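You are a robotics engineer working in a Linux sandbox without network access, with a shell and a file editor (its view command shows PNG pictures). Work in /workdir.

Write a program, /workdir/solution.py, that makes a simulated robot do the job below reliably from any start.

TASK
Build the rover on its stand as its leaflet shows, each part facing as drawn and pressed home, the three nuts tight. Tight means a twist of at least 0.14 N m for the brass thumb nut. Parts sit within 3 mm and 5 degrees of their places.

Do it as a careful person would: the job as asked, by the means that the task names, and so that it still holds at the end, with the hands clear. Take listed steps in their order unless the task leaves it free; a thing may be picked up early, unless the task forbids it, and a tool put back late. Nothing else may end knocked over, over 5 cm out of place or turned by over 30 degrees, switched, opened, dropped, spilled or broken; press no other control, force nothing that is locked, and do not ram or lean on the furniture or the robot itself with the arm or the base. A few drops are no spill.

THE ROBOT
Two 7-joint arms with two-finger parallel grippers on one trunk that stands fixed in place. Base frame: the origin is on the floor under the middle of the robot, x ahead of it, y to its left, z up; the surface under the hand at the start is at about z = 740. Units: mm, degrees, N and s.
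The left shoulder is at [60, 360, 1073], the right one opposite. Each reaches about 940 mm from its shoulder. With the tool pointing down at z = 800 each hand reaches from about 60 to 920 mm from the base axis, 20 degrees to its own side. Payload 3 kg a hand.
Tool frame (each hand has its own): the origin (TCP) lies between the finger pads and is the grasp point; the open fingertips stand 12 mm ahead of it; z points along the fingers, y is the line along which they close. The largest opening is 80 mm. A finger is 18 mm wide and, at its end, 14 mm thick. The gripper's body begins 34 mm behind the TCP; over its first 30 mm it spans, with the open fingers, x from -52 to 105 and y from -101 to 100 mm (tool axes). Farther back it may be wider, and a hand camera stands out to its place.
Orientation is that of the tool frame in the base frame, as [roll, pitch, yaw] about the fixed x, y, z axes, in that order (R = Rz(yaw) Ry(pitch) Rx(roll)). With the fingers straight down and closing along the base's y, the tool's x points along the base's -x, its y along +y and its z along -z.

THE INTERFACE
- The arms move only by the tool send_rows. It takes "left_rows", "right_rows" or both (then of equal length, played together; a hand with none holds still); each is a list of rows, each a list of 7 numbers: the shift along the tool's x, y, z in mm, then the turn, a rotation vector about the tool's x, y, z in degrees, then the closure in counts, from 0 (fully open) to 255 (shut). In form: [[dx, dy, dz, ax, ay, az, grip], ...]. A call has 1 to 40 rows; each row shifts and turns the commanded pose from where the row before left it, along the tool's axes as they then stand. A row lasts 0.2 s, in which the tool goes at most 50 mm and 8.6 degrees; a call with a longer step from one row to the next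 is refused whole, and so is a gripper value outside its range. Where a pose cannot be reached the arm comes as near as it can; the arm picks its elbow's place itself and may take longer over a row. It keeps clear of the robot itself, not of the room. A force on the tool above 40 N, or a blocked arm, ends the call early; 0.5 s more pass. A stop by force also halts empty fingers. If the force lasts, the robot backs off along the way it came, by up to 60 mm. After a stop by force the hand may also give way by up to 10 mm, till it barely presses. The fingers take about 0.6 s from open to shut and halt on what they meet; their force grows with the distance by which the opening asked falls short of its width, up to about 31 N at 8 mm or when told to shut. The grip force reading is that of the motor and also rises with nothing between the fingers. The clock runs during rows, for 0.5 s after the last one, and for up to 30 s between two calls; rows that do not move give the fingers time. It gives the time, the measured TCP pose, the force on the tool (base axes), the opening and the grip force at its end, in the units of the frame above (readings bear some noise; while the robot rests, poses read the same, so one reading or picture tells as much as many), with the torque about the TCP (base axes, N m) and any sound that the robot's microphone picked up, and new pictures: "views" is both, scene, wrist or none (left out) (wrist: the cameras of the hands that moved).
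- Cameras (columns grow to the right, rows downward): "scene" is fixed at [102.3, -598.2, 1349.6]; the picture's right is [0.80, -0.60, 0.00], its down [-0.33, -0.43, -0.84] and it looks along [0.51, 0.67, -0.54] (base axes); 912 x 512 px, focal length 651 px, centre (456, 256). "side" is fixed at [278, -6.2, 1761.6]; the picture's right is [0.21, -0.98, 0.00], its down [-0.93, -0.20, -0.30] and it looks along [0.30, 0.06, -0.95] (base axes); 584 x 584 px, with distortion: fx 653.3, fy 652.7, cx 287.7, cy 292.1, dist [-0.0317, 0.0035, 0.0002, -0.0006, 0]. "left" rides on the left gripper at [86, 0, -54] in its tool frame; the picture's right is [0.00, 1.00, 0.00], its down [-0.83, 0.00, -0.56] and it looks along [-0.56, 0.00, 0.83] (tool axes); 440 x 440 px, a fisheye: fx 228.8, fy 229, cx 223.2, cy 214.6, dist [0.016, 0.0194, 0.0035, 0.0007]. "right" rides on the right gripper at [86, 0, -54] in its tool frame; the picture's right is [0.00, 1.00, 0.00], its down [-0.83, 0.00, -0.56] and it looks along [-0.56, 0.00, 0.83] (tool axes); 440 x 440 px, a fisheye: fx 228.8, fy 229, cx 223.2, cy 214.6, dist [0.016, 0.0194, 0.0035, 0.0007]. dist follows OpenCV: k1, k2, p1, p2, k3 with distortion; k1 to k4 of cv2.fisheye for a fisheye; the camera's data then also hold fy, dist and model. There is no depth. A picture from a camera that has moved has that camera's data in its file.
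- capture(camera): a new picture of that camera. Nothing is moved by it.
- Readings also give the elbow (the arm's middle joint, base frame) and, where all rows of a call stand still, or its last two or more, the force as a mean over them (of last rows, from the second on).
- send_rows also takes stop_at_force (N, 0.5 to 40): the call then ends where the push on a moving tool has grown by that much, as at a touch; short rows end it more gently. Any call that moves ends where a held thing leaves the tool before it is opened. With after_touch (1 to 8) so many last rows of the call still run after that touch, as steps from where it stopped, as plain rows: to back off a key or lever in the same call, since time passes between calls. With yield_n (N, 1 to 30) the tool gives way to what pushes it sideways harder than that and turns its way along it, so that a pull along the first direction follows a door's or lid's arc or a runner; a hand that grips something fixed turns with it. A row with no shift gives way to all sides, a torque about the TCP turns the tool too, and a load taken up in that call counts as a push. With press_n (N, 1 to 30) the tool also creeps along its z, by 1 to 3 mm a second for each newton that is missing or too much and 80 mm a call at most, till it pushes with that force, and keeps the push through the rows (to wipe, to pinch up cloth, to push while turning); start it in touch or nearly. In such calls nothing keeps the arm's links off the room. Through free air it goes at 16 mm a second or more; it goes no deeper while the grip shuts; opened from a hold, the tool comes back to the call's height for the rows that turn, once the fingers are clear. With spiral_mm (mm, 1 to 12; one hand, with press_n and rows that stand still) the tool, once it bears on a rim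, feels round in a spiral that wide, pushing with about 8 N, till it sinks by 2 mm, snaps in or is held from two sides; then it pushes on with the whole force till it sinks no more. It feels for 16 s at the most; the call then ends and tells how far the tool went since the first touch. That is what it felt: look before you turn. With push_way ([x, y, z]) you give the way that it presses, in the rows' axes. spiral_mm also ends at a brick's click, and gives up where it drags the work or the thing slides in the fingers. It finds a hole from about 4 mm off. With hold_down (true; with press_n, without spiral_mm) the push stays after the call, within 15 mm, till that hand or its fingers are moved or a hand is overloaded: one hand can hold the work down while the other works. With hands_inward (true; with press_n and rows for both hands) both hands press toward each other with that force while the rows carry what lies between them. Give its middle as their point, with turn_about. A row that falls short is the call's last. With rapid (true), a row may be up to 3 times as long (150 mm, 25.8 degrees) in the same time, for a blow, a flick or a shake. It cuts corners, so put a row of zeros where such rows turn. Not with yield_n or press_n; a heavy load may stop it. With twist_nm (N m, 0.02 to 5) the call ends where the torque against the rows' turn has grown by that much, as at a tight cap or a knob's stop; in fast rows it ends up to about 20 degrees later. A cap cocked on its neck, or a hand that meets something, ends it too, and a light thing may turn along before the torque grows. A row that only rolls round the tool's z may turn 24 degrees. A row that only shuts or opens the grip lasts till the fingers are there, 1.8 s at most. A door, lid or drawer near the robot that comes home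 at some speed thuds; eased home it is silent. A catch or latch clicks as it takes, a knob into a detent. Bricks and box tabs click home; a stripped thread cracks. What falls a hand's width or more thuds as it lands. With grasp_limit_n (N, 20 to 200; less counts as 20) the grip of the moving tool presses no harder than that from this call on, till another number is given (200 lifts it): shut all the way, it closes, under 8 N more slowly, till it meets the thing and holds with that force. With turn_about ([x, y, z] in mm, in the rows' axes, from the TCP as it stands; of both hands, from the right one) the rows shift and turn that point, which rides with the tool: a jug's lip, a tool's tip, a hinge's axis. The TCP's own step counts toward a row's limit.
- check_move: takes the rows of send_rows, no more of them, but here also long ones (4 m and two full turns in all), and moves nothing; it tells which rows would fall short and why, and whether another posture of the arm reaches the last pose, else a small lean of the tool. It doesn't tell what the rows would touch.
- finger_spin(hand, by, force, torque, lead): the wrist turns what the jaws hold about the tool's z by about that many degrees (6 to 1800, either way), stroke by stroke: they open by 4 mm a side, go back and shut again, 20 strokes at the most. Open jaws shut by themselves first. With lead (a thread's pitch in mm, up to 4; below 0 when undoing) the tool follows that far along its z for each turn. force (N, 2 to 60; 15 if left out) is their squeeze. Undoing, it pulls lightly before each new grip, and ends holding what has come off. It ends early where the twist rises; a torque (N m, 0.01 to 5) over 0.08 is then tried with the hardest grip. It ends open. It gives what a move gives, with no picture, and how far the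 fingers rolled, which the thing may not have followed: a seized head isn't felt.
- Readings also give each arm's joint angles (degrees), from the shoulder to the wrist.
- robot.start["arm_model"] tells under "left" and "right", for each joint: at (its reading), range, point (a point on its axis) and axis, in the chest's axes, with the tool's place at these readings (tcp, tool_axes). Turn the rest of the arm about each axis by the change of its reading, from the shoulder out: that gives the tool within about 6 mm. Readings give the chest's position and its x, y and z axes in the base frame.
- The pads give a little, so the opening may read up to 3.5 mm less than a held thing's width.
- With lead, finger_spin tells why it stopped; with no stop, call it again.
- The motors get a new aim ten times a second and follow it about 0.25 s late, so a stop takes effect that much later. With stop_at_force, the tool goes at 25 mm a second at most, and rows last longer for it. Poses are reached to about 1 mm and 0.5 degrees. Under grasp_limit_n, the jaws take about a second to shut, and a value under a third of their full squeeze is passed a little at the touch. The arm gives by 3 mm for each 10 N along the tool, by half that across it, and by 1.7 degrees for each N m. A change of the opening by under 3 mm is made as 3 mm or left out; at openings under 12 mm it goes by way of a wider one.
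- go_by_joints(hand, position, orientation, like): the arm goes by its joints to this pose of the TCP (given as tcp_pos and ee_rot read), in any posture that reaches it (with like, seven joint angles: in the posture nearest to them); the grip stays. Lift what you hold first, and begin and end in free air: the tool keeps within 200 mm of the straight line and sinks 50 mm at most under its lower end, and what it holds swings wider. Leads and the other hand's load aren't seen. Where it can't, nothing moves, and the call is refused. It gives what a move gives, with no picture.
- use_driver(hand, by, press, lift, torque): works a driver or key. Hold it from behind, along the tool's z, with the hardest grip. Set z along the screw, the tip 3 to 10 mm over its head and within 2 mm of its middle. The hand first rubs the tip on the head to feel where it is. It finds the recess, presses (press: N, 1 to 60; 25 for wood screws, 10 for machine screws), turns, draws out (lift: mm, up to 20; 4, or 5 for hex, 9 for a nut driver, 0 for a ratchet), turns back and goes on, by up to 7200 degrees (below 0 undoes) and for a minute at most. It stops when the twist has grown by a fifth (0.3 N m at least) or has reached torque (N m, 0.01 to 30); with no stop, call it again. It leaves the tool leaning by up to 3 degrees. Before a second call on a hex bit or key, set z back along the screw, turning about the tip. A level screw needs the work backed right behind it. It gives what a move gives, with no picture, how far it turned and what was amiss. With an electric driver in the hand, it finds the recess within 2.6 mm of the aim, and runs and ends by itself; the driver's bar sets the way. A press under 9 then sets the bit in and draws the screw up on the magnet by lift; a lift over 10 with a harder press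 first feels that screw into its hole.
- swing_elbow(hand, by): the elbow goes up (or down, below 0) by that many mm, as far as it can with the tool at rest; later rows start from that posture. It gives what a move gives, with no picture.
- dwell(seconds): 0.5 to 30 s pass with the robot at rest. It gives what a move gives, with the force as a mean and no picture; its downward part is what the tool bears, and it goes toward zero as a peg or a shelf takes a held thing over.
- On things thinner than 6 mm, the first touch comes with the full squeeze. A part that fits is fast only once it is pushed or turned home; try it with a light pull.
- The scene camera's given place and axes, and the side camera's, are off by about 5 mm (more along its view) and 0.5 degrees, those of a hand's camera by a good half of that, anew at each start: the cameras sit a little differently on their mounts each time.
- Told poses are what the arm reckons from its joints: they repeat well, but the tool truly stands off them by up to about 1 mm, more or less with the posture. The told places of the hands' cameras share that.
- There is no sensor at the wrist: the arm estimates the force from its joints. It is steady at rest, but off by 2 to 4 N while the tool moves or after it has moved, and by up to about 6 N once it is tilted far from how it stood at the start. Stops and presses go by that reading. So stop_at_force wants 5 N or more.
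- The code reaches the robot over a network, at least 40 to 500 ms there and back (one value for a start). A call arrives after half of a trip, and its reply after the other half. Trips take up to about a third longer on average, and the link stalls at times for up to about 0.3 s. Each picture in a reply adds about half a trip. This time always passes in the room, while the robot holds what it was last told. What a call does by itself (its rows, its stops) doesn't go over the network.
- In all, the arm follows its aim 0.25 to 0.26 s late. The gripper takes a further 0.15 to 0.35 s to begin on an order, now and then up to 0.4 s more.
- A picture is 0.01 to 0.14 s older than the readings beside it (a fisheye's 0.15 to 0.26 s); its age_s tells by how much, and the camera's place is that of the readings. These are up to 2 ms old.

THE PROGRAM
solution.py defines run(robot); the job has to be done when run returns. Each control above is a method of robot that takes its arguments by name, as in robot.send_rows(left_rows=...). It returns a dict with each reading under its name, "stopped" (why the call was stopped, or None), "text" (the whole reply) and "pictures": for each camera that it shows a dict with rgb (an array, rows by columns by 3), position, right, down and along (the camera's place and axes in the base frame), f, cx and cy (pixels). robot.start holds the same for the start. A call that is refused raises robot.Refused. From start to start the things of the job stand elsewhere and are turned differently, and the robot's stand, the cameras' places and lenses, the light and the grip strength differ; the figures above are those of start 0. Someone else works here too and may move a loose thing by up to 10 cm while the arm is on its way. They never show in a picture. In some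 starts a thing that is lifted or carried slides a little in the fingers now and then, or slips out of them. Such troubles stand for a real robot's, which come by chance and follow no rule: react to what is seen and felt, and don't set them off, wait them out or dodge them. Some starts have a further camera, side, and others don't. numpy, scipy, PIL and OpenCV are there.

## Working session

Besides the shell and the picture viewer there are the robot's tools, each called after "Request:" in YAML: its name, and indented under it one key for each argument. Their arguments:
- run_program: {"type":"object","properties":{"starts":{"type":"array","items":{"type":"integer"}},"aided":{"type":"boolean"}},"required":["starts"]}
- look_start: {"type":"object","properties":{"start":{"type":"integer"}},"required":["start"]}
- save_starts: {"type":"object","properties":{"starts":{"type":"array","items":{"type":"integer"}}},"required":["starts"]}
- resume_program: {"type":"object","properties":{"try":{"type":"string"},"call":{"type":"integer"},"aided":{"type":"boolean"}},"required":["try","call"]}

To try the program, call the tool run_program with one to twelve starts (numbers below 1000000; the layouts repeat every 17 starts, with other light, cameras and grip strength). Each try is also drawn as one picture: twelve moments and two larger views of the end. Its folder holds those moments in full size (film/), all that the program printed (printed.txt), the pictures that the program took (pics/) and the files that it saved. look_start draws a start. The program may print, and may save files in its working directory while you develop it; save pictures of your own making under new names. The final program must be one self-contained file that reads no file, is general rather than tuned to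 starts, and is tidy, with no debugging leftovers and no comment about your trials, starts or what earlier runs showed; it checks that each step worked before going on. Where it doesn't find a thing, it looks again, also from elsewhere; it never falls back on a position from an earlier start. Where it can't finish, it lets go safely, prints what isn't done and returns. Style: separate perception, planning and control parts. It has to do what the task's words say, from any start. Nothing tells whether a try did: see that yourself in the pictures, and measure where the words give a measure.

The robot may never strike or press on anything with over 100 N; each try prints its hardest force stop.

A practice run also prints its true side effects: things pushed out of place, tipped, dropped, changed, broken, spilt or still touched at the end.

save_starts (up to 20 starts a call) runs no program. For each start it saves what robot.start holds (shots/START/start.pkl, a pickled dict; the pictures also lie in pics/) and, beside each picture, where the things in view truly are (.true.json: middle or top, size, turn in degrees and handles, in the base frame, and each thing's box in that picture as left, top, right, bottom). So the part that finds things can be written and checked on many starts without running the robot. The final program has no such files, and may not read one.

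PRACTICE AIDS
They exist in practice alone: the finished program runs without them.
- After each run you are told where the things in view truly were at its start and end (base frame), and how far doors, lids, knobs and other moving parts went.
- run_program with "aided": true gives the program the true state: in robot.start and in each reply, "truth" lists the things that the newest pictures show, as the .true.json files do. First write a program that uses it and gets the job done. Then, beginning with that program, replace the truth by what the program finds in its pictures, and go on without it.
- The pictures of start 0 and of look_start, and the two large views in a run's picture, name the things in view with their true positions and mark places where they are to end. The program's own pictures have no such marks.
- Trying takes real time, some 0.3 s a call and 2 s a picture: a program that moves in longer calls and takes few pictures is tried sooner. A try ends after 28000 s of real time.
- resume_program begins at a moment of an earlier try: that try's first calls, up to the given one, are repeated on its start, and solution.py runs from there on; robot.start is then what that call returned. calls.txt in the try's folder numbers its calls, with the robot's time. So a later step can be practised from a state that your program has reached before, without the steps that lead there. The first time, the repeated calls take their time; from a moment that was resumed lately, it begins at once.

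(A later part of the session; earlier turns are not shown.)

View /workdir/pics/sc0.png

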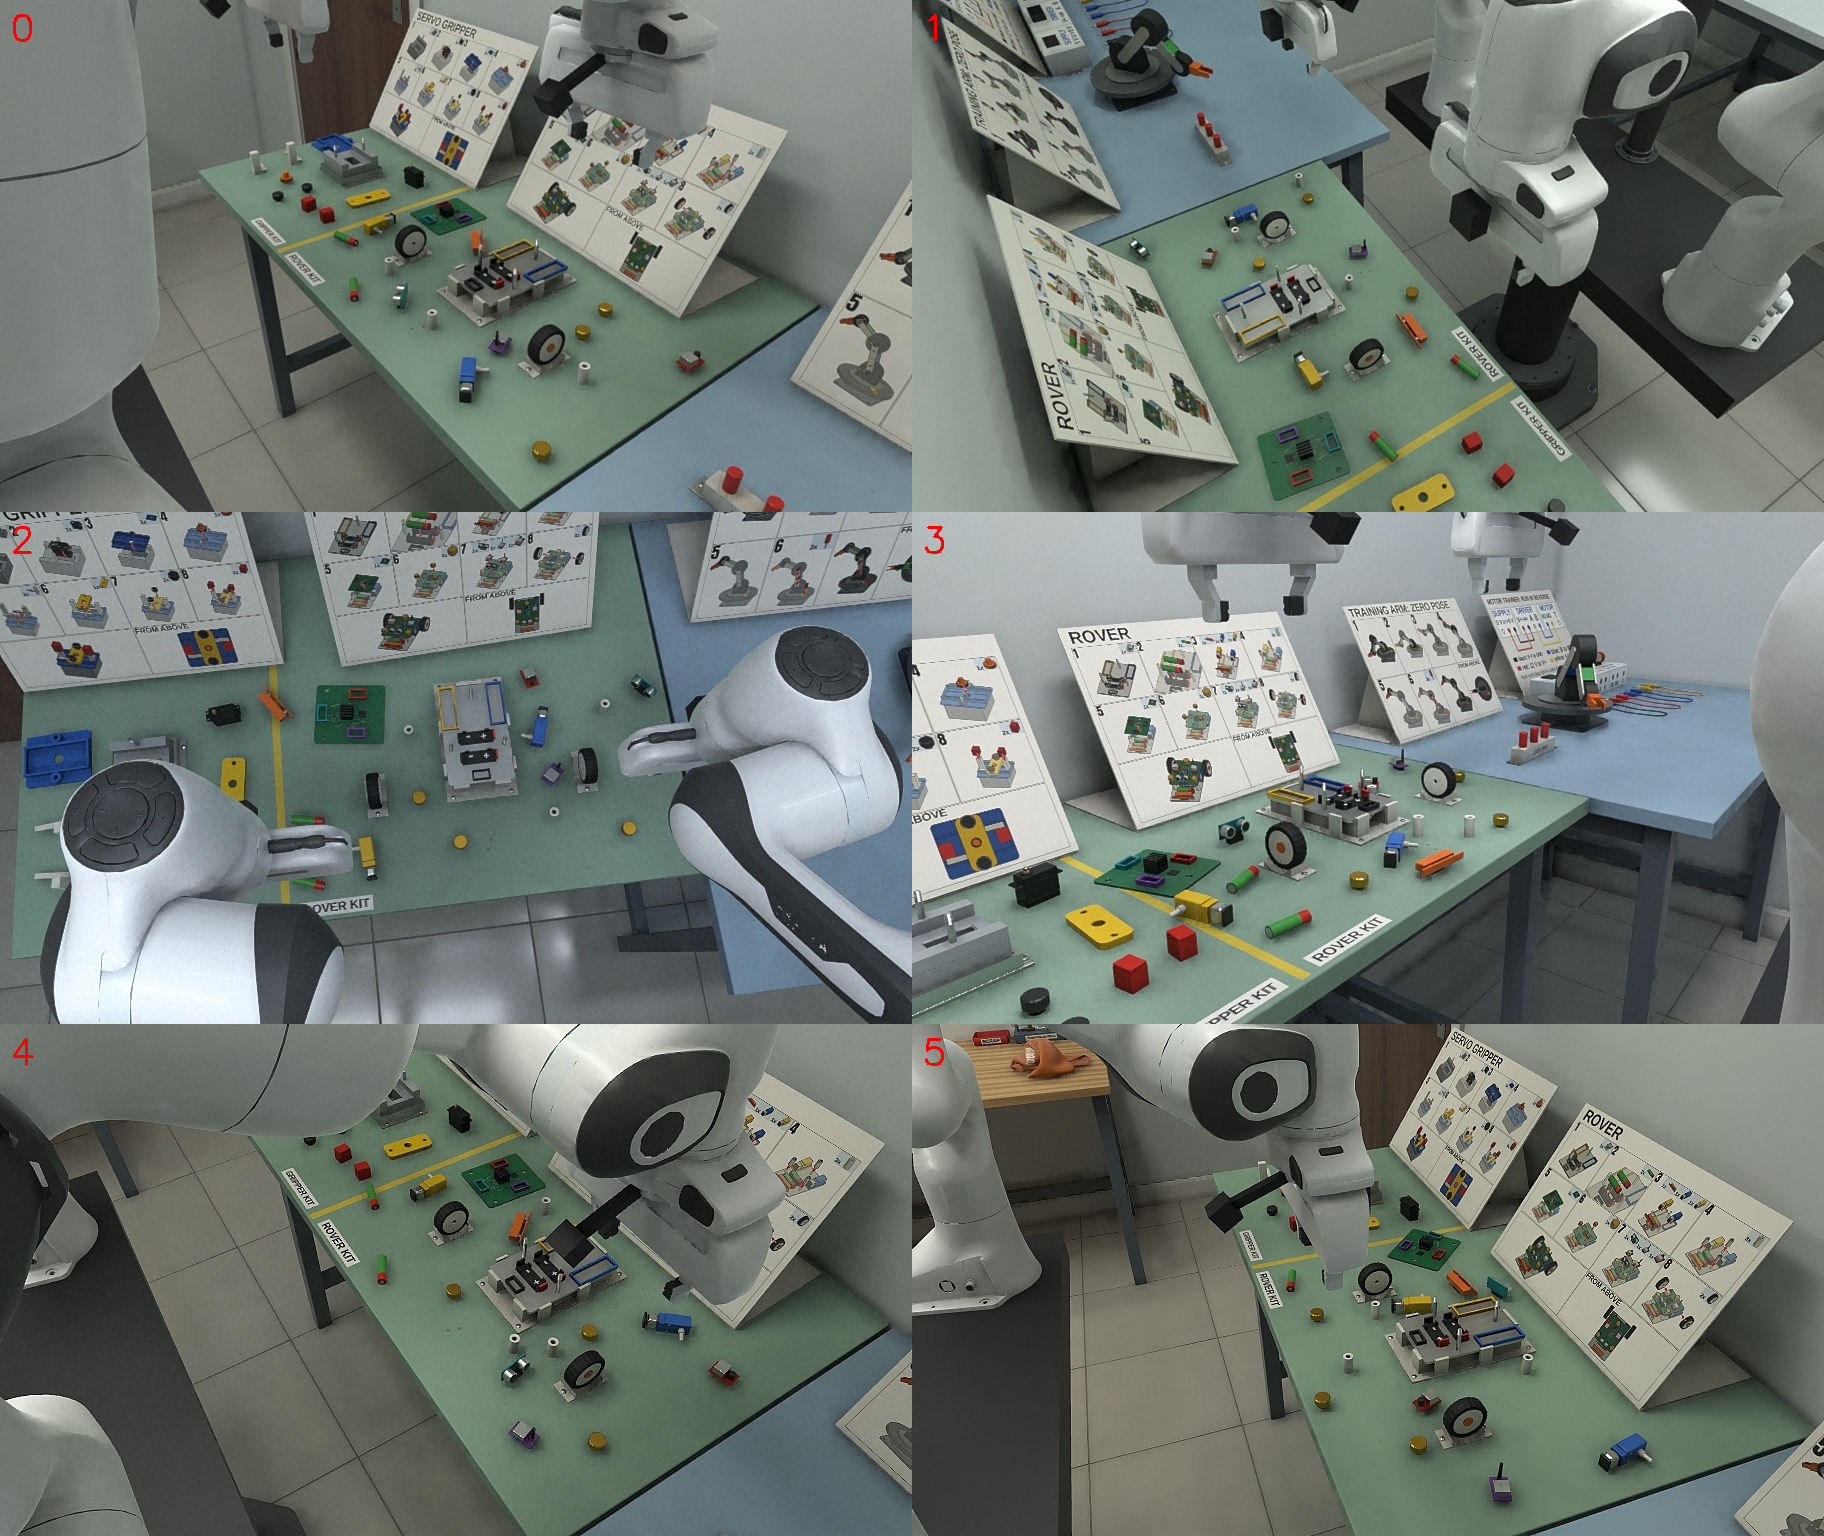

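View /workdir/pics/sc1.png

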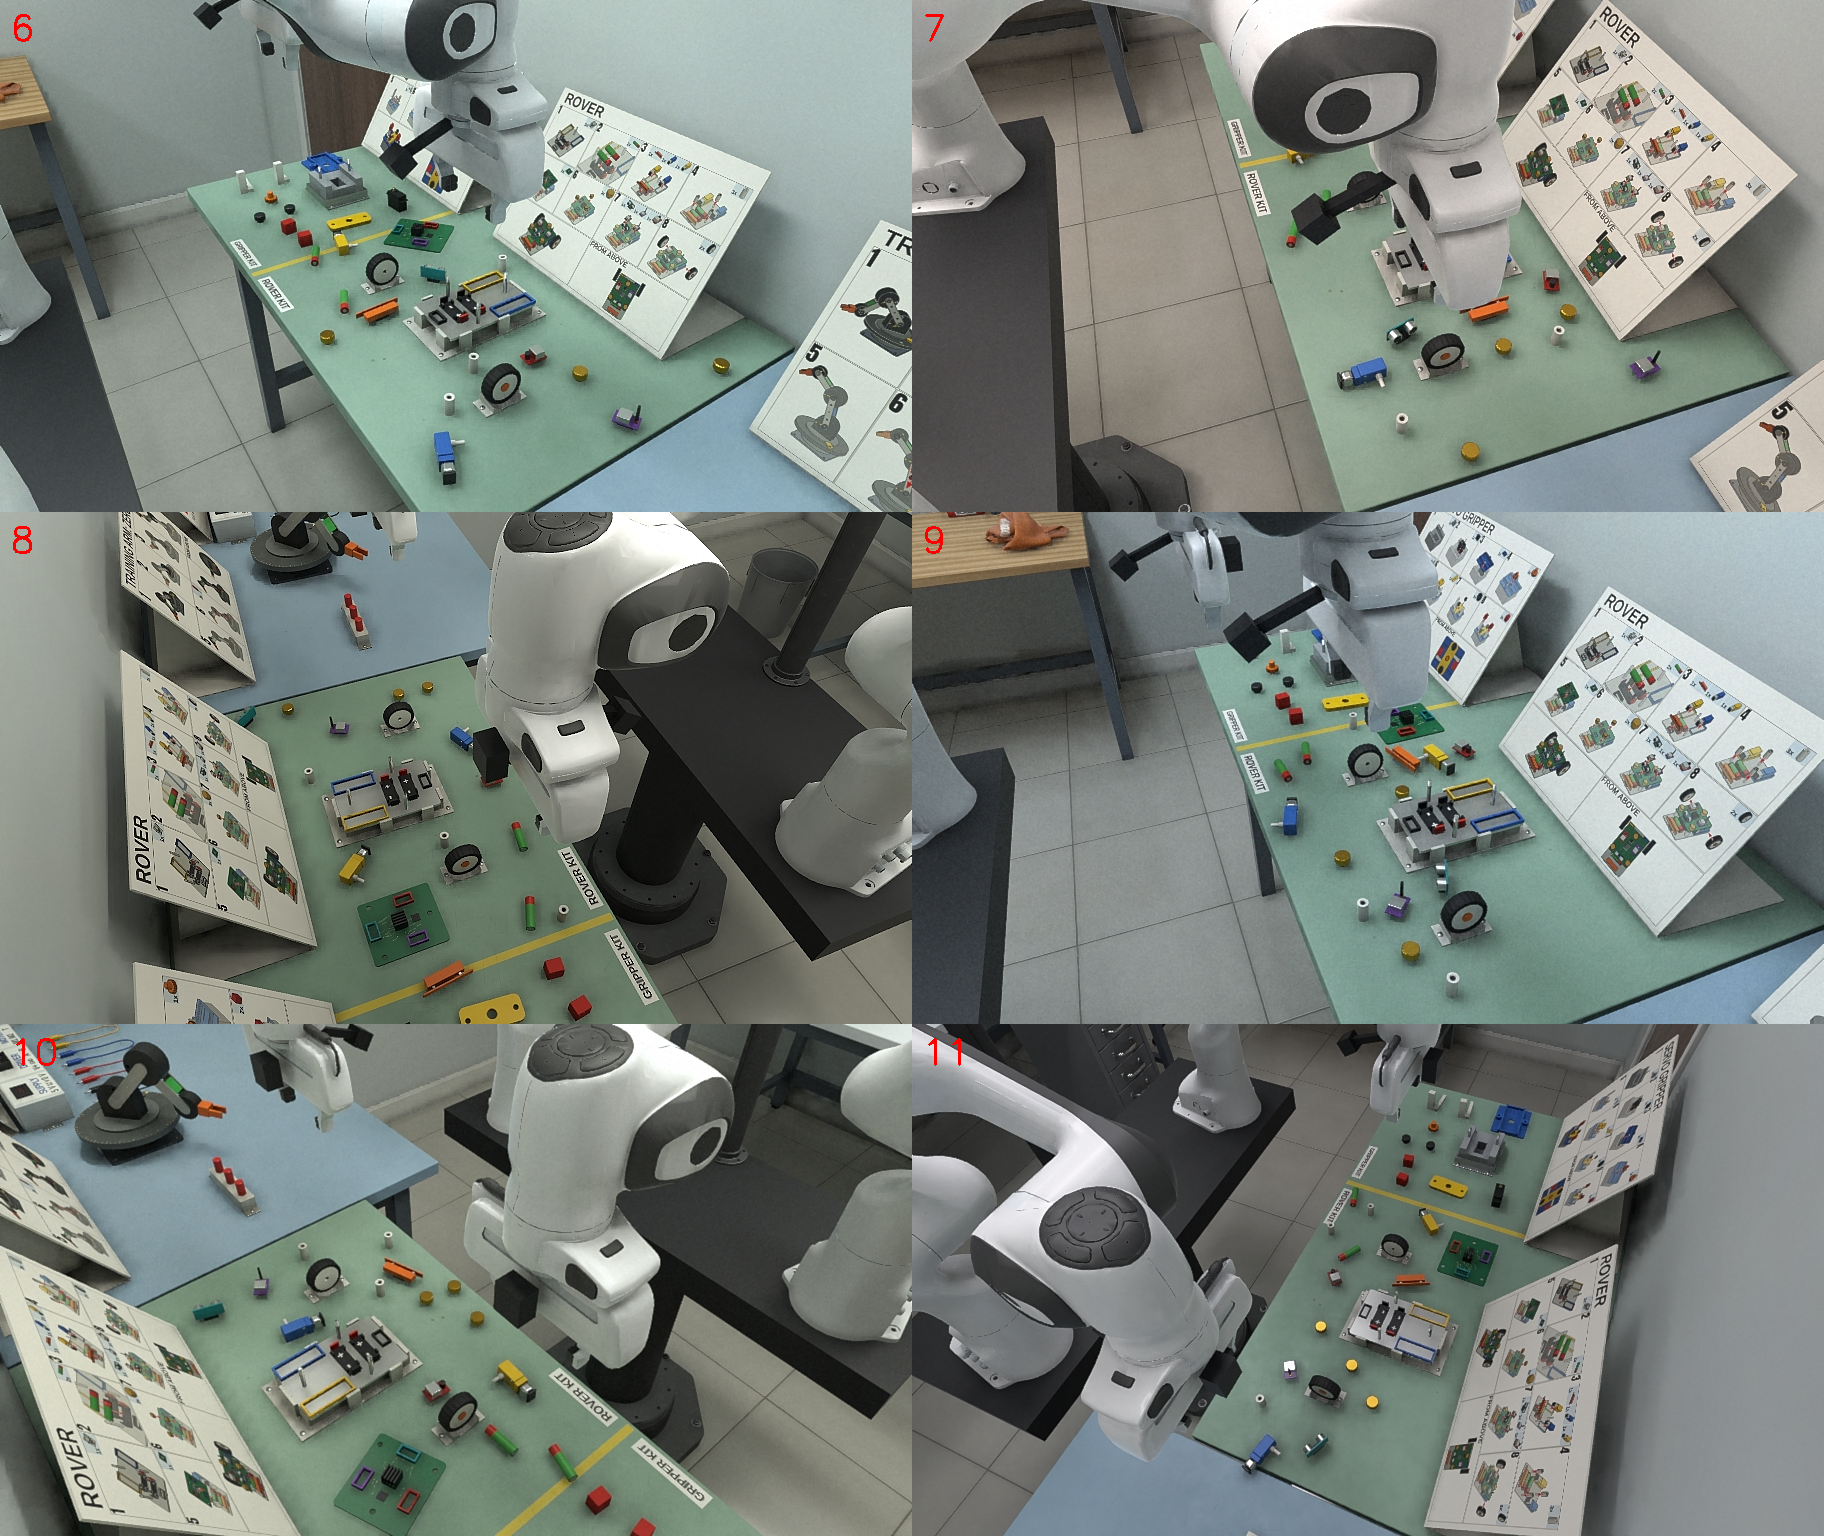

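View /workdir/pics/sc2.png

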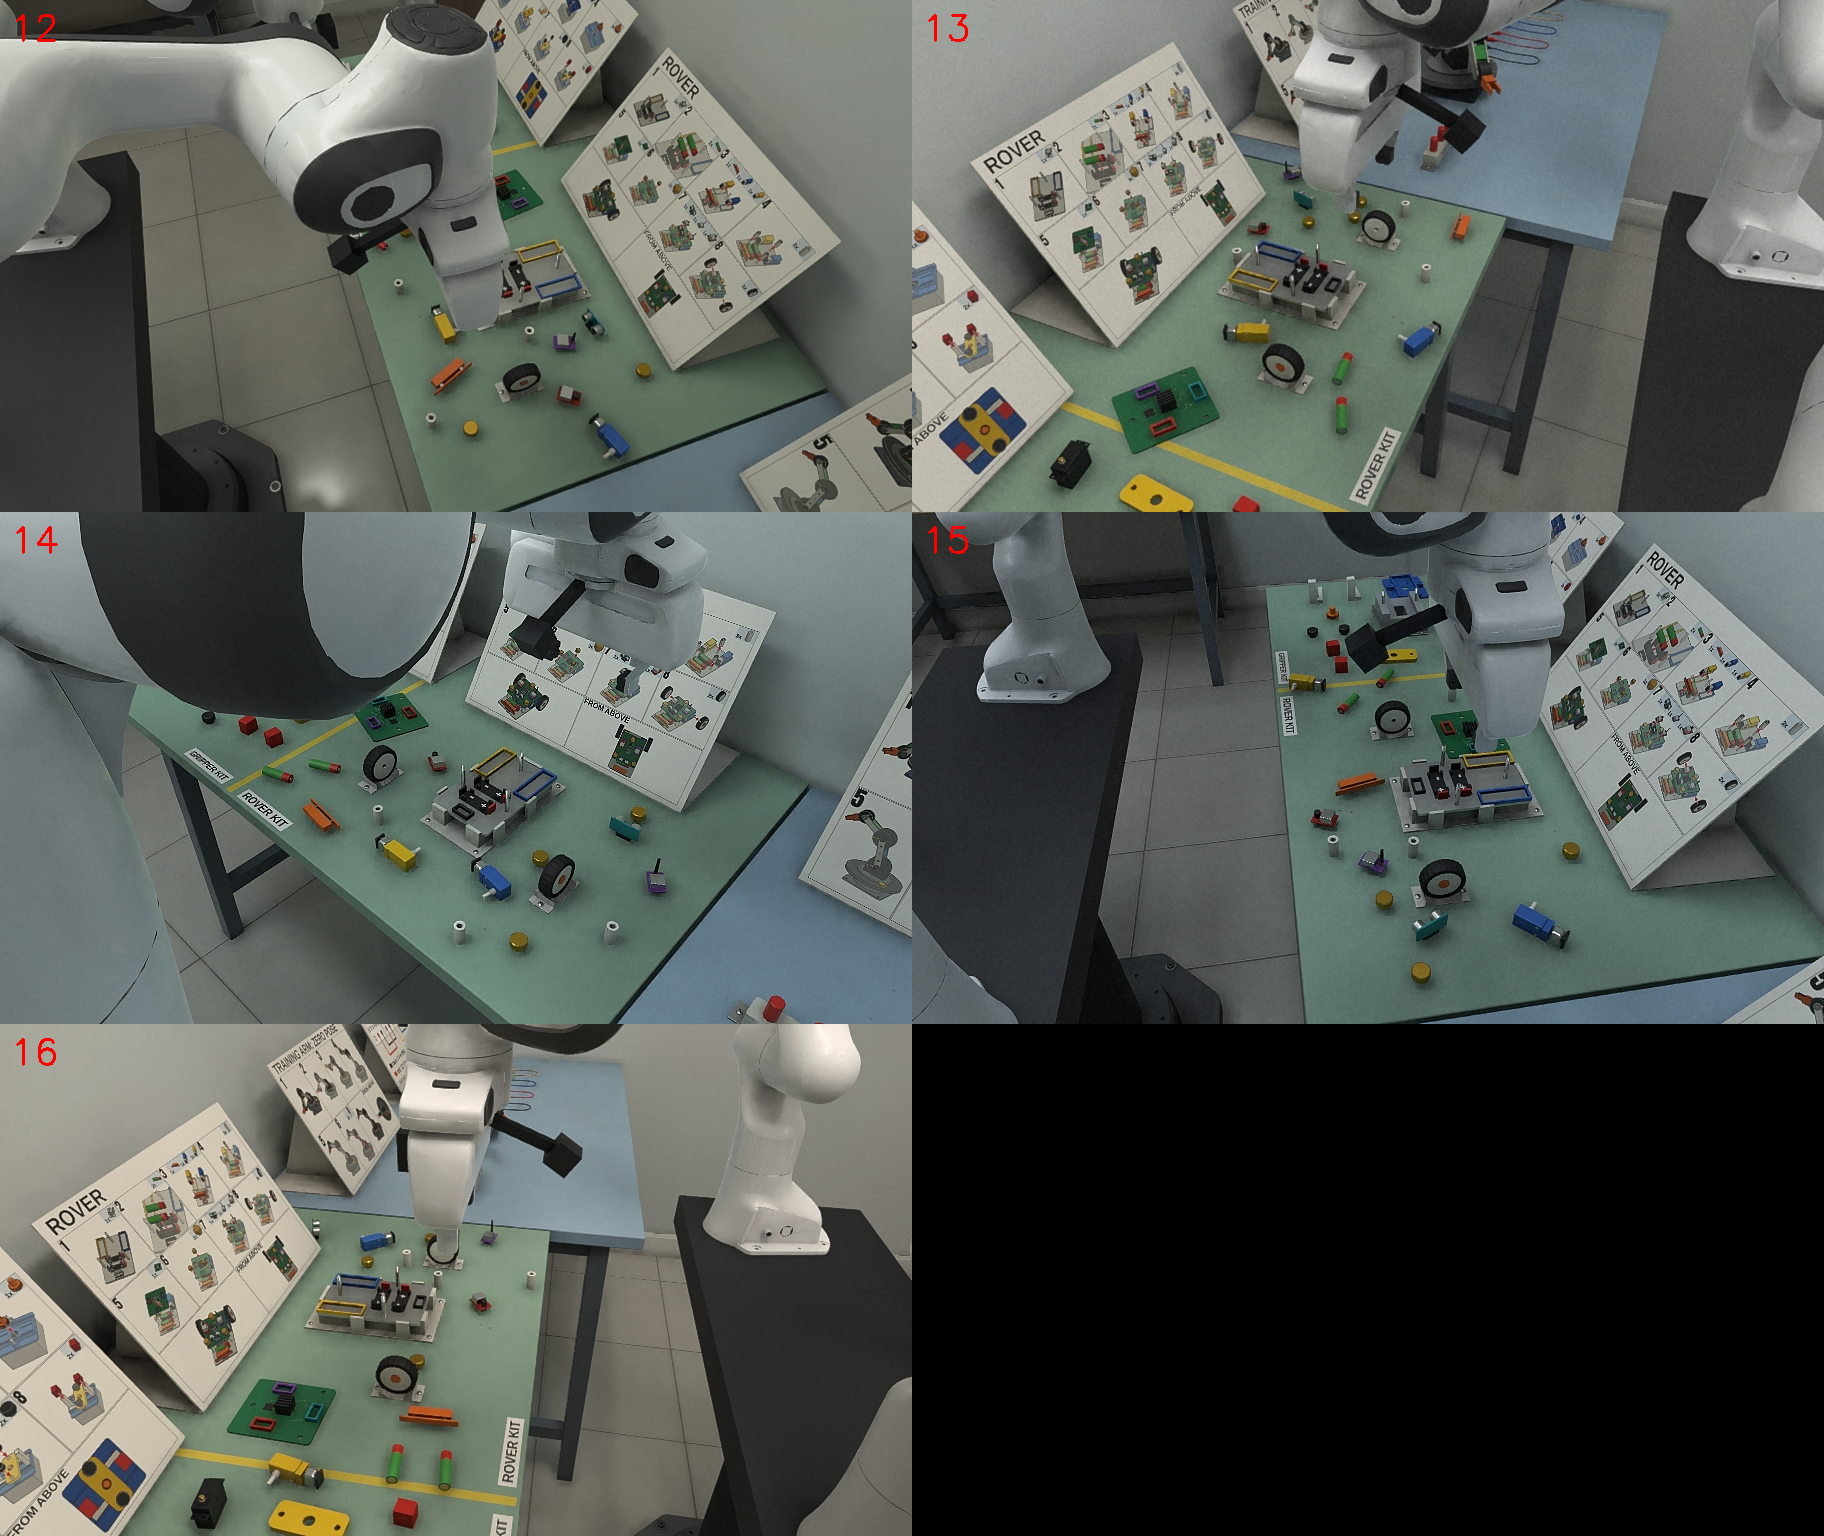

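```bash
cd /workdir; python3 - <<'E'
import cv2, numpy as np, os, pickle, json, glob
for s in range(17):
    d=pickle.load(open(f'shots/{s}/start.pkl','rb'))
    P=d['pictures']
    print(s, d['left_tcp_pos'],d['left_ee_rot'],d['right_tcp_pos'],d['right_ee_rot'],d['chest position'],d['chest axes'][0], [(k,P[k]['rgb'].shape[:2],P[k]['f'],P[k].get('model')) for k in P])
for s in range(17):
    T={}
    for f in glob.glob(f'shots/{s}/pics/*.true.json'):
        for t in json.load(open(f))['things']:
            T[(t['name'],tuple(t['centre']))]=t
    print(s,len(T),'; '.join(f"{k[0].split()[0][:4]}{k[0].split()[-1][:2]} {k[1][0]:.0f},{k[1][1]:.0f},{t['yaw']:.0f}" for k,t in sorted(T.items())))
    if s==0: print({k[0]:(t['size'],t['foot_top_z']) for k,t in T.items()})
E
```

```text
0 [474.6, 287.3, 1095.9] [180.0, 0.0, 180.0] [637.2, -166.0, 1065.7] [-180.0, 0.0, -180.0] [-0.1, 0.0, 1073.2] [1.0, 0.0004, 0.0] [('scene', (512, 912), 650.6, None), ('right', (440, 440), 228.8, 'fisheye'), ('left', (440, 440), 228.8, 'fisheye'), ('side', (584, 584), 653.3, 'radial')]
1 [524.7, 276.8, 1105.5] [180.0, 0.0, 180.0] [489.9, -249.9, 1052.1] [180.0, 0.0, 180.0] [0.1, -0.0, 1073.2] [1.0, 0.0, 0.0] [('scene', (512, 912), 601.7, None), ('right', (440, 440), 228.8, 'fisheye'), ('left', (440, 440), 228.8, 'fisheye'), ('side', (584, 584), 664.1, 'radial')]
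2 [555.5, 238.2, 1106.1] [180.0, 0.0, -180.0] [633.9, -250.1, 1018.8] [-180.0, 0.0, -180.0] [-0.1, -0.0, 1073.2] [1.0, 0.0, 0.0] [('scene', (512, 912), 679.4, None), ('right', (440, 440), 228.8, 'fisheye'), ('left', (440, 440), 228.8, 'fisheye'), ('side', (584, 584), 593.7, 'radial')]
3 [567.4, 203.9, 1059.8] [180.0, 0.1, 180.0] [588.6, -267.4, 1064.3] [-180.0, -0.1, -180.0] [0.1, -0.0, 1072.9] [1.0, 0.0004, 0.0] [('scene', (512, 912), 703.4, None), ('right', (440, 440), 228.8, 'fisheye'), ('left', (440, 440), 228.8, 'fisheye'), ('side', (584, 584), 588.9, 'radial')]
4 [605.8, 149.6, 1085.9] [180.0, 0.0, -180.0] [570.7, -346.2, 1066.8] [-180.0, 0.1, -180.0] [-0.0, -0.0, 1073.1] [1.0, 0.0004, 0.0] [('scene', (512, 912), 703.4, None), ('right', (440, 440), 228.8, 'fisheye'), ('left', (440, 440), 228.8, 'fisheye'), ('side', (584, 584), 626.5, 'radial')]
5 [591.1, 342.4, 1097.1] [-180.0, 0.0, 180.0] [488.6, -182.9, 1023.4] [-180.0, 0.0, -180.0] [-0.1, 0.0, 1073.0] [1.0, 0.0, 0.0] [('scene', (512, 912), 689.8, None), ('right', (440, 440), 228.8, 'fisheye'), ('left', (440, 440), 228.8, 'fisheye'), ('side', (584, 584), 593.1, 'radial')]
6 [528.5, 241.9, 1107.8] [179.8, 0.0, 180.0] [584.4, -188.1, 1037.1] [-180.0, 0.0, -180.0] [0.0, -0.2, 1072.7] [1.0, 0.0004, 0.0] [('scene', (512, 912), 664.2, None), ('right', (440, 440), 228.8, 'fisheye'), ('left', (440, 440), 228.8, 'fisheye'), ('side', (584, 584), 555.1, 'radial')]
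7 [644.7, 243.2, 1077.4] [180.0, 0.0, 180.0] [573.9, -319.5, 1085.7] [-180.0, 0.0, -179.9] [-0.0, 0.0, 1072.8] [1.0, 0.0, 0.0] [('scene', (512, 912), 703.4, None), ('right', (440, 440), 228.8, 'fisheye'), ('left', (440, 440), 228.8, 'fisheye'), ('side', (584, 584), 606.8, 'radial')]
8 [586.5, 323.7, 1091.8] [180.0, -0.1, 180.0] [579.6, -186.1, 1095.5] [180.0, 0.0, -179.9] [0.1, -0.2, 1073.0] [1.0, 0.0004, 0.0] [('scene', (512, 912), 624.7, None), ('right', (440, 440), 228.8, 'fisheye'), ('left', (440, 440), 228.8, 'fisheye'), ('side', (584, 584), 625.2, 'radial')]
9 [509.3, 272.5, 1029.5] [-180.0, 0.0, -179.9] [584.7, -108.5, 1088.3] [180.0, -0.2, -180.0] [0.2, 0.1, 1073.0] [1.0, 0.0004, 0.0] [('scene', (512, 912), 667.8, None), ('right', (440, 440), 228.8, 'fisheye'), ('left', (440, 440), 228.8, 'fisheye'), ('side', (584, 584), 554.6, 'radial')]
10 [635.2, 248.0, 1019.6] [-180.0, 0.0, -179.9] [628.1, -201.4, 1052.6] [180.0, 0.0, -180.0] [0.0, -0.1, 1073.0] [1.0, 0.0, 0.0] [('scene', (512, 912), 663.9, None), ('right', (440, 440), 228.8, 'fisheye'), ('left', (440, 440), 228.8, 'fisheye'), ('side', (584, 584), 582.3, 'radial')]
11 [587.7, 149.9, 1091.6] [-180.0, 0.0, 180.0] [549.1, -382.9, 1069.3] [-180.0, 0.0, 180.0] [-0.1, 0.0, 1073.0] [1.0, 0.0, 0.0] [('scene', (512, 912), 531.0, None), ('right', (440, 440), 228.8, 'fisheye'), ('left', (440, 440), 228.8, 'fisheye'), ('side', (584, 584), 578.5, 'radial')]
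12 [523.7, 190.4, 1044.1] [180.0, 0.0, 180.0] [594.3, -220.8, 1078.2] [-180.0, 0.0, -179.9] [-0.1, -0.1, 1073.1] [1.0, 0.0004, 0.0] [('scene', (512, 912), 615.2, None), ('right', (440, 440), 228.8, 'fisheye'), ('left', (440, 440), 228.8, 'fisheye'), ('side', (584, 584), 553.7, 'radial')]
13 [490.8, 190.9, 1087.5] [-180.0, 0.1, -179.8] [637.3, -186.0, 1007.1] [180.0, 0.0, -179.9] [0.0, -0.1, 1072.9] [1.0, 0.0004, 0.0] [('scene', (512, 912), 703.4, None), ('right', (440, 440), 228.8, 'fisheye'), ('left', (440, 440), 228.8, 'fisheye'), ('side', (584, 584), 625.7, 'radial')]
14 [485.0, 218.8, 1094.8] [179.8, 0.3, 179.8] [620.5, -229.0, 1072.8] [180.0, 0.0, 180.0] [0.1, -0.1, 1073.0] [1.0, 0.0004, 0.0] [('scene', (512, 912), 703.4, None), ('right', (440, 440), 228.8, 'fisheye'), ('left', (440, 440), 228.8, 'fisheye'), ('side', (584, 584), 511.7, 'radial')]
15 [484.9, 216.8, 1097.7] [-180.0, 0.0, -180.0] [602.6, -269.5, 1058.1] [-180.0, 0.0, -180.0] [0.0, 0.0, 1073.1] [1.0, 0.0004, 0.0] [('scene', (512, 912), 663.8, None), ('right', (440, 440), 228.8, 'fisheye'), ('left', (440, 440), 228.8, 'fisheye'), ('side', (584, 584), 595.9, 'radial')]
16 [511.6, 286.4, 1071.5] [-180.0, 0.0, -180.0] [613.4, -130.0, 1099.1] [-180.0, 0.0, -180.0] [-0.1, -0.1, 1072.8] [1.0, 0.0, 0.0] [('scene', (512, 912), 656.1, None), ('right', (440, 440), 228.8, 'fisheye'), ('left', (440, 440), 228.8, 'fisheye'), ('side', (584, 584), 701.8, 'radial')]
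0 16 battba 475,159,-117; battba 539,302,-74; bluemo 493,-108,-42; brasnu 491,-251,114; brasnu 685,-128,-168; brasnu 751,-111,-59; contde 739,272,-91; drivmo 757,-258,-96; radimo 574,-77,115; rangse 518,91,-136; rovewh 606,-135,-180; rovewh 606,195,0; spacsl 525,17,-173; spacsl 548,172,18; spacsl 620,-192,-126; yellmo 613,308,98
{'controller deck': ([100.0, 112.0, 21.0], [740.0, 761.0]), 'spacer sleeve': ([14.0, 14.0, 28.0], [740.0, 768.0]), 'yellow gear motor': ([19.0, 64.0, 22.0], [740.0, 762.0]), 'rover wheel': ([56.0, 56.0, 18.0], [742.0, 800.0]), 'battery': ([50.0, 14.0, 14.0], [738.0, 756.0]), 'blue gear motor': ([19.0, 64.0, 22.0], [740.0, 762.0]), 'brass thumb nut': ([22.0, 22.0, 16.0], [740.0, 756.0]), 'driver module': ([22.0, 34.0, 21.0], [740.0, 761.0]), 'radio module': ([22.0, 34.0, 40.0], [740.0, 780.0]), 'range sensor': ([44.0, 14.0, 29.0], [740.0, 769.0])}
1 16 battba 478,233,-76; battba 657,275,-79; bluemo 644,-261,89; brasnu 468,70,155; brasnu 511,-236,-13; brasnu 665,-131,97; contde 761,223,-100; drivmo 737,-193,143; radimo 497,-63,65; rangse 840,-276,108; rovewh 606,-185,-180; rovewh 606,145,0; spacsl 503,-288,176; spacsl 550,-5,4; spacsl 673,-216,2; yellmo 693,110,1
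2 16 battba 583,258,-110; battba 678,252,-101; bluemo 784,-126,72; brasnu 605,-235,-30; brasnu 615,24,51; brasnu 691,79,-8; contde 844,175,173; drivmo 870,-122,104; radimo 704,-132,-137; rangse 829,-300,-139; rovewh 706,-185,-180; rovewh 706,145,0; spacsl 641,-123,-46; spacsl 799,83,175; spacsl 805,-231,-3; yellmo 607,165,-86
3 16 battba 551,195,-97; battba 664,155,-73; bluemo 575,-12,-152; brasnu 524,-192,-92; brasnu 556,79,156; brasnu 678,-330,-107; contde 766,197,109; drivmo 768,-202,128; radimo 799,-326,70; rangse 769,77,-89; rovewh 656,-235,-180; rovewh 656,95,0; spacsl 539,-133,-3; spacsl 594,-91,-38; spacsl 723,-154,165; yellmo 637,233,-78
4 16 battba 472,27,-118; battba 534,177,-106; bluemo 764,-274,-132; brasnu 540,-68,34; brasnu 563,-367,174; brasnu 661,-231,-120; contde 746,104,-93; drivmo 771,-377,-169; radimo 493,-311,-162; rangse 536,-232,11; rovewh 606,-285,-180; rovewh 606,45,0; spacsl 559,-194,42; spacsl 600,-226,104; spacsl 758,4,-19; yellmo 621,145,-86
5 16 battba 532,172,-109; battba 607,177,-117; bluemo 822,-338,-80; brasnu 500,-122,-57; brasnu 546,62,73; brasnu 590,-240,28; contde 790,195,132; drivmo 631,-173,106; radimo 654,-334,-20; rangse 848,23,108; rovewh 656,-235,-180; rovewh 656,95,0; spacsl 554,-69,-155; spacsl 634,36,171; spacsl 793,-158,127; yellmo 695,33,-108
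6 16 battba 525,78,-114; battba 542,232,-116; bluemo 486,-283,-24; brasnu 463,7,-112; brasnu 725,-261,8; brasnu 903,-361,-57; contde 741,200,-140; drivmo 693,-198,85; radimo 715,-360,-152; rangse 683,57,128; rovewh 606,-235,-180; rovewh 606,95,0; spacsl 537,-214,58; spacsl 609,-167,175; spacsl 800,18,-117; yellmo 598,245,167
7 16 battba 527,54,-116; battba 594,103,-106; bluemo 548,-222,-89; brasnu 639,-367,134; brasnu 743,-241,11; brasnu 855,-216,-12; contde 799,138,176; drivmo 860,-157,156; radimo 906,-328,-83; rangse 620,-181,16; rovewh 656,-235,-180; rovewh 656,95,0; spacsl 573,-308,-154; spacsl 661,245,59; spacsl 818,-250,103; yellmo 595,236,102
8 16 battba 501,173,-99; battba 541,301,-113; bluemo 508,-47,-156; brasnu 525,-210,6; brasnu 584,-212,-29; brasnu 793,-249,-159; contde 720,247,91; drivmo 497,50,89; radimo 713,-163,-112; rangse 872,-250,41; rovewh 606,-135,-180; rovewh 606,195,0; spacsl 500,322,6; spacsl 617,141,-35; spacsl 788,-67,44; yellmo 760,132,-47
9 16 battba 585,249,-85; battba 634,282,-103; bluemo 566,134,161; brasnu 607,25,-137; brasnu 630,-149,150; brasnu 739,126,-150; contde 825,315,91; drivmo 879,193,-162; radimo 644,-78,-45; rangse 712,-62,-113; rovewh 706,-135,-180; rovewh 706,195,0; spacsl 599,-74,-107; spacsl 653,-211,83; spacsl 736,335,-98; yellmo 828,180,12
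10 16 battba 592,275,-104; battba 630,202,-87; bluemo 729,-130,-99; brasnu 500,-50,61; brasnu 517,25,-144; brasnu 549,-59,89; contde 775,157,-67; drivmo 647,88,85; radimo 736,-248,146; rangse 824,-247,-16; rovewh 656,-185,-180; rovewh 656,145,0; spacsl 518,-203,86; spacsl 595,-119,-53; spacsl 644,-270,118; yellmo 552,149,178
11 16 battba 467,203,-73; battba 520,57,-122; bluemo 552,-374,-13; brasnu 542,-123,-100; brasnu 628,-172,-58; brasnu 688,-221,-72; contde 749,145,0; drivmo 519,-10,43; radimo 529,-221,-148; rangse 631,-326,-116; rovewh 606,-235,-180; rovewh 606,95,0; spacsl 461,96,-178; spacsl 511,-294,7; spacsl 517,177,7; yellmo 643,197,-135
12 16 battba 572,102,-57; battba 682,235,-106; bluemo 793,-348,-164; brasnu 612,-275,110; brasnu 628,103,83; brasnu 890,-276,136; contde 829,130,-81; drivmo 766,-276,-128; radimo 798,-192,-111; rangse 851,-180,-81; rovewh 706,-235,-180; rovewh 706,95,0; spacsl 562,-247,166; spacsl 583,-11,-109; spacsl 749,-164,-21; yellmo 629,-98,-176
13 16 battba 509,225,-65; battba 540,153,-84; bluemo 458,60,-21; brasnu 665,-171,-91; brasnu 673,-219,46; brasnu 731,-126,90; contde 722,299,-37; drivmo 801,-77,100; radimo 828,-254,-40; rangse 764,-178,-17; rovewh 606,-135,-180; rovewh 606,195,0; spacsl 500,-71,106; spacsl 591,-221,-106; spacsl 789,9,161; yellmo 691,149,109
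14 16 battba 500,213,-72; battba 562,176,-67; bluemo 561,-164,169; brasnu 508,-254,169; brasnu 633,-190,-133; brasnu 796,-239,-69; contde 725,208,160; drivmo 684,53,-30; radimo 702,-324,-53; rangse 754,-245,93; rovewh 606,-235,-180; rovewh 606,95,0; spacsl 468,-196,44; spacsl 539,26,-2; spacsl 590,-328,111; yellmo 508,-40,179
15 16 battba 545,177,-130; battba 620,243,-124; bluemo 708,-307,45; brasnu 534,-239,69; brasnu 556,-344,-106; brasnu 788,-200,97; contde 728,73,3; drivmo 477,-89,64; radimo 530,-177,-124; rangse 578,-287,-156; rovewh 606,-235,-180; rovewh 606,95,0; spacsl 482,-146,-47; spacsl 585,-165,140; spacsl 723,167,-151; yellmo 482,244,69
16 16 battba 517,319,-82; battba 578,320,-85; bluemo 735,-175,-51; brasnu 591,140,161; brasnu 642,-201,174; brasnu 734,-103,87; contde 745,257,-91; drivmo 522,-18,39; radimo 535,-227,166; rangse 857,-186,-70; rovewh 606,-135,-180; rovewh 606,195,0; spacsl 448,-89,-75; spacsl 600,-62,107; spacsl 667,-119,112; yellmo 687,356,-101
```

Request:
look_start:
  start: 2

```text
t: 0.0
left_tcp_pos: [555.5, 238.2, 1106.1]
left_ee_rot: [180.0, 0.0, -180.0]
left_ft_force: [0.0, 0.0, 0.0]
left_torque: [0.0, 0.0, 0.0]
left_gripper_width: 79.9
left_gripper_force: 0.1
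left_joint angles: [7.4, -7.9, 6.2, 122.3, 0.9, 65.5, 13.1]
left_elbow: [96.0, 346.0, 1396.9]
right_tcp_pos: [633.9, -250.1, 1018.8]
right_ee_rot: [-180.0, 0.0, -180.0]
right_ft_force: [0.0, 0.0, 0.0]
right_torque: [0.0, 0.0, 0.0]
right_gripper_width: 79.9
right_gripper_force: 0.1
right_joint angles: [4.6, 9.2, 6.4, 114.8, -1.2, 56.0, 11.6]
right_elbow: [190.0, -340.1, 1371.9]
chest position: [-0.1, -0.0, 1073.2]
chest axes: [[1.0, 0.0, 0.0], [0.0, 1.0, 0.0], [0.0, 0.0, 1.0]]
pictures: runs/002_start2/pics/000_scene.png, runs/002_start2/pics/000_right.png, runs/002_start2/pics/000_left.png, runs/002_start2/pics/000_side.png
```

View /workdir/runs/002_start2/pics/000_scene.png

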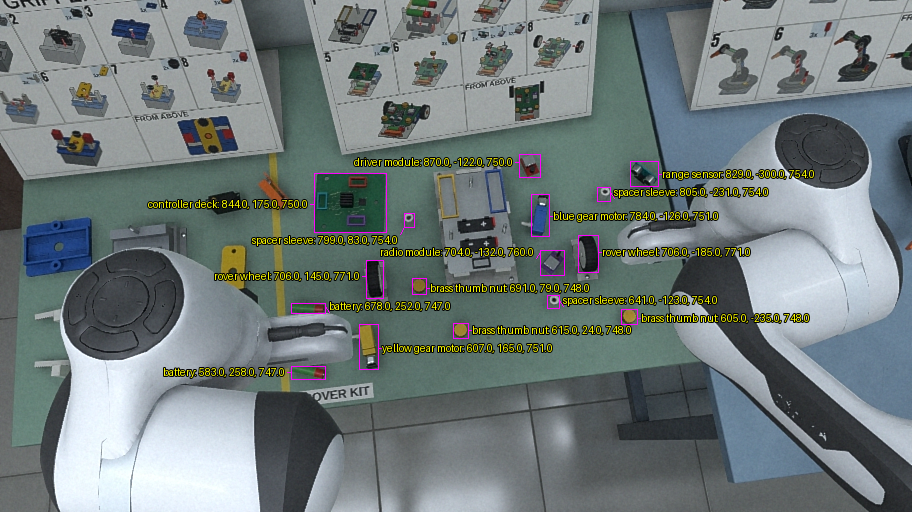

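```bash
mkdir -p /workdir/dev; cd /workdir; cat > dev/camlib.py <<'E'
import numpy as np, cv2, json, pickle
class Cam:
    def __init__(s,d,rgb=None):
        s.p=np.array(d['position'],float)
        R=np.array([d['right'],d['down'],d['along']],float).T
        u,_,vt=np.linalg.svd(R); s.R=u@vt
        s.f=d['f']; s.fy=d.get('fy',d['f']); s.cx=d['cx']; s.cy=d['cy']
        s.model=d.get('model'); s.dist=np.array(d.get('dist',[0]*5),float)
        s.rgb=rgb if rgb is not None else d.get('rgb')
    def proj(s,P):
        P=np.asarray(P,float); q=(P-s.p)@s.R
        x,y,z=q[...,0],q[...,1],q[...,2]
        if s.model=='fisheye':
            r=np.hypot(x,y)+1e-12; t=np.arctan2(r,z); k=s.dist; t2=t*t
            td=t*(1+t2*(k[0]+t2*(k[1]+t2*(k[2]+t2*k[3]))))
            a,b=x/r*td,y/r*td
        else:
            a,b=x/z,y/z
            if s.model:
                k=s.dist; r2=a*a+b*b; g=1+r2*(k[0]+r2*(k[1]+r2*k[4]))
                a,b=a*g+2*k[2]*a*b+k[3]*(r2+2*a*a), b*g+k[2]*(r2+2*b*b)+2*k[3]*a*b
        return np.stack([s.f*a+s.cx,s.fy*b+s.cy],-1)
    def ray(s,uv):
        uv=np.asarray(uv,float); a=(uv[...,0]-s.cx)/s.f; b=(uv[...,1]-s.cy)/s.fy
        if s.model=='fisheye':
            td=np.hypot(a,b)+1e-12; t=td.copy(); k=s.dist
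            for _ in range(12):
                t2=t*t; t=t-(t*(1+t2*(k[0]+t2*(k[1]+t2*(k[2]+t2*k[3]))))-td)/(1+t2*(3*k[0]+t2*(5*k[1]+t2*(7*k[2]+9*t2*k[3]))))
            q=np.stack([a/td*np.sin(t),b/td*np.sin(t),np.cos(t)],-1)
        else:
            x,y=a.copy(),b.copy()
            if s.model:
                k=s.dist
                for _ in range(10):
                    r2=x*x+y*y; g=1+r2*(k[0]+r2*(k[1]+r2*k[4]))
                    x,y=(a-2*k[2]*x*y-k[3]*(r2+2*x*x))/g,(b-k[2]*(r2+2*y*y)-2*k[3]*x*y)/g
            q=np.stack([x,y,np.ones_like(x)],-1); q/=np.linalg.norm(q,axis=-1,keepdims=True)
        return q@s.R.T
    def hit(s,uv,z):
        d=s.ray(uv); t=(z-s.p[2])/d[...,2]; return s.p+d*t[...,None]
    def ortho(s,origin,ex,ey,w,h,res):
        j,i=np.meshgrid((np.arange(int(w*res))+.5)/res-w/2,(np.arange(int(h*res))+.5)/res-h/2)
        P=np.array(origin)+j[...,None]*np.array(ex)+i[...,None]*np.array(ey)
        uv=s.proj(P).astype(np.float32)
        return cv2.remap(s.rgb,uv[...,0],uv[...,1],cv2.INTER_CUBIC)
def load(stem):
    return Cam(json.load(open(stem+'.json')),cv2.imread(stem+'.png')[...,::-1].copy())
def tri(obs):
    A=np.zeros((3,3)); b=np.zeros(3)
    for c,uv in obs:
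        d=c.ray(np.array(uv,float)); M=np.eye(3)-np.outer(d,d); A+=M; b+=M@c.p
    return np.linalg.solve(A,b)
def save(name,rgb): cv2.imwrite(name,np.ascontiguousarray(rgb[...,::-1]))
E
cd dev; python3 - <<'E'
from camlib import *
a=load('../shots/0/pics/000_scene'); b=load('../shots/0/pics/000_side')
print(a.hit(np.array([681,318.3]),740),a.hit(np.array([506.7,205.7]),740),b.hit(np.array([224,140.]),740))
print(tri([(a,(787.7,130.7)),(b,(520.7,21.7))]))
print(tri([(a,(300+540/3,90+710/3)),(b,(100+718/3,938/3))]),tri([(a,(300+410/3,90+603/3)),(b,(100+516/3,903/3))]))
print('table corner',a.hit(np.array([521,510.]),740),a.hit(np.array([820,305.]),740),a.hit(np.array([199,169.]),740))
E
```

```text
[ 840.62296875 -185.41023454  740.        ] [865.30614338 243.90591166 740.        ] [850.96275041 233.38688226 740.        ]
[ 979.714463   -195.09517712 1006.95341077]
[578.26733304 -26.78641811 749.43348372] [576.32205252  82.51384639 750.71333105]
table corner [ 425.04839116 -288.08331791  740.        ] [1040.28947001 -294.94845385  740.        ] [439.22450775 778.44620111 740.        ]
```

```bash
cd /workdir; cat > dev/ctl0.py <<'E'
import numpy as np, json
from scipy.spatial.transform import Rotation as Rot
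def down(yaw=180.,tilt=0.):
    return (Rot.from_euler('z',yaw,degrees=True)*Rot.from_euler('x',180,degrees=True)*Rot.from_euler('y',-tilt,degrees=True)).as_matrix()
CAM=np.array([86,0,-54.])
class Bot:
    def __init__(s,robot):
        s.r=robot; s.last=robot.start; s.grip={'left':0,'right':0}
    def pose(s,h):
        return np.array(s.last[h+'_tcp_pos']),Rot.from_euler('xyz',s.last[h+'_ee_rot'],degrees=True).as_matrix()
    def rows(s,h,p1,R1,step=45,astep=8):
        p,R=s.pose(h); p1=np.array(p1,float)
        rv=Rot.from_matrix(R.T@R1).as_rotvec(degrees=True)
        n=max(1,int(np.ceil(max(np.linalg.norm(p1-p)/step,np.linalg.norm(rv)/astep))))
        out=[]; dR=Rot.from_rotvec(rv/n,degrees=True).as_matrix()
        for i in range(n):
            out.append([*(R.T@(p1-p)/n),*(rv/n),s.grip[h]]); R=R@dR
        return [[float(v) for v in r] for r in out]
    def move(s,h,p1,R1=None,step=45,**kw):
        if R1 is None: R1=s.pose(h)[1]
        s.last=s.r.send_rows(**{h+'_rows':s.rows(h,p1,R1,step)},**kw)
        p,R=s.pose(h)
        print(h,'t',s.last['t'],'to',np.round(p1,1),'err',np.round(p-p1,1),np.round(Rot.from_matrix(R@R1.T).as_rotvec(degrees=True),2),s.last['stopped'],s.last[h+'_ft_force'],s.last[h+'_joint angles'])
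        return s.last
E
cat > solution.py <<'E'
import sys; sys.path.insert(0,'/workdir/dev')
from ctl0 import *
def run(robot):
    b=Bot(robot); h='right'
    b.move('left',[450,420,1090])
    n=np.array([-.89,0,.45]); up=np.array([.45,0,.89])
    R=down(180,50)
    print(R)
    for s_ in (230,140,50):
        for y in ((180,75,-30,-135) if s_!=140 else (-135,-30,75,180)):
            if s_==50 and y in(180,-135): continue
            if s_==50: y=125 if y>0 else -80
            c=np.array([848,y,740])+up*s_+n*115
            r=b.move(h,c-R@CAM,R,views='wrist')
    print(r['text'])
E
```

```text
(no output)
```

```bash
cd /workdir/dev; python3 -c "
from ctl0 import *
print(down(180,0).round(2)); print(down(180,50).round(2)); print(down(180,50)@CAM)"
```

```text
[[-1.  0.  0.]
 [ 0.  1.  0.]
 [ 0.  0. -1.]]
[[-0.64  0.    0.77]
 [ 0.    1.   -0.  ]
 [-0.77  0.   -0.64]]
[-9.66461344e+01  1.56528752e-14 -3.11692912e+01]
```

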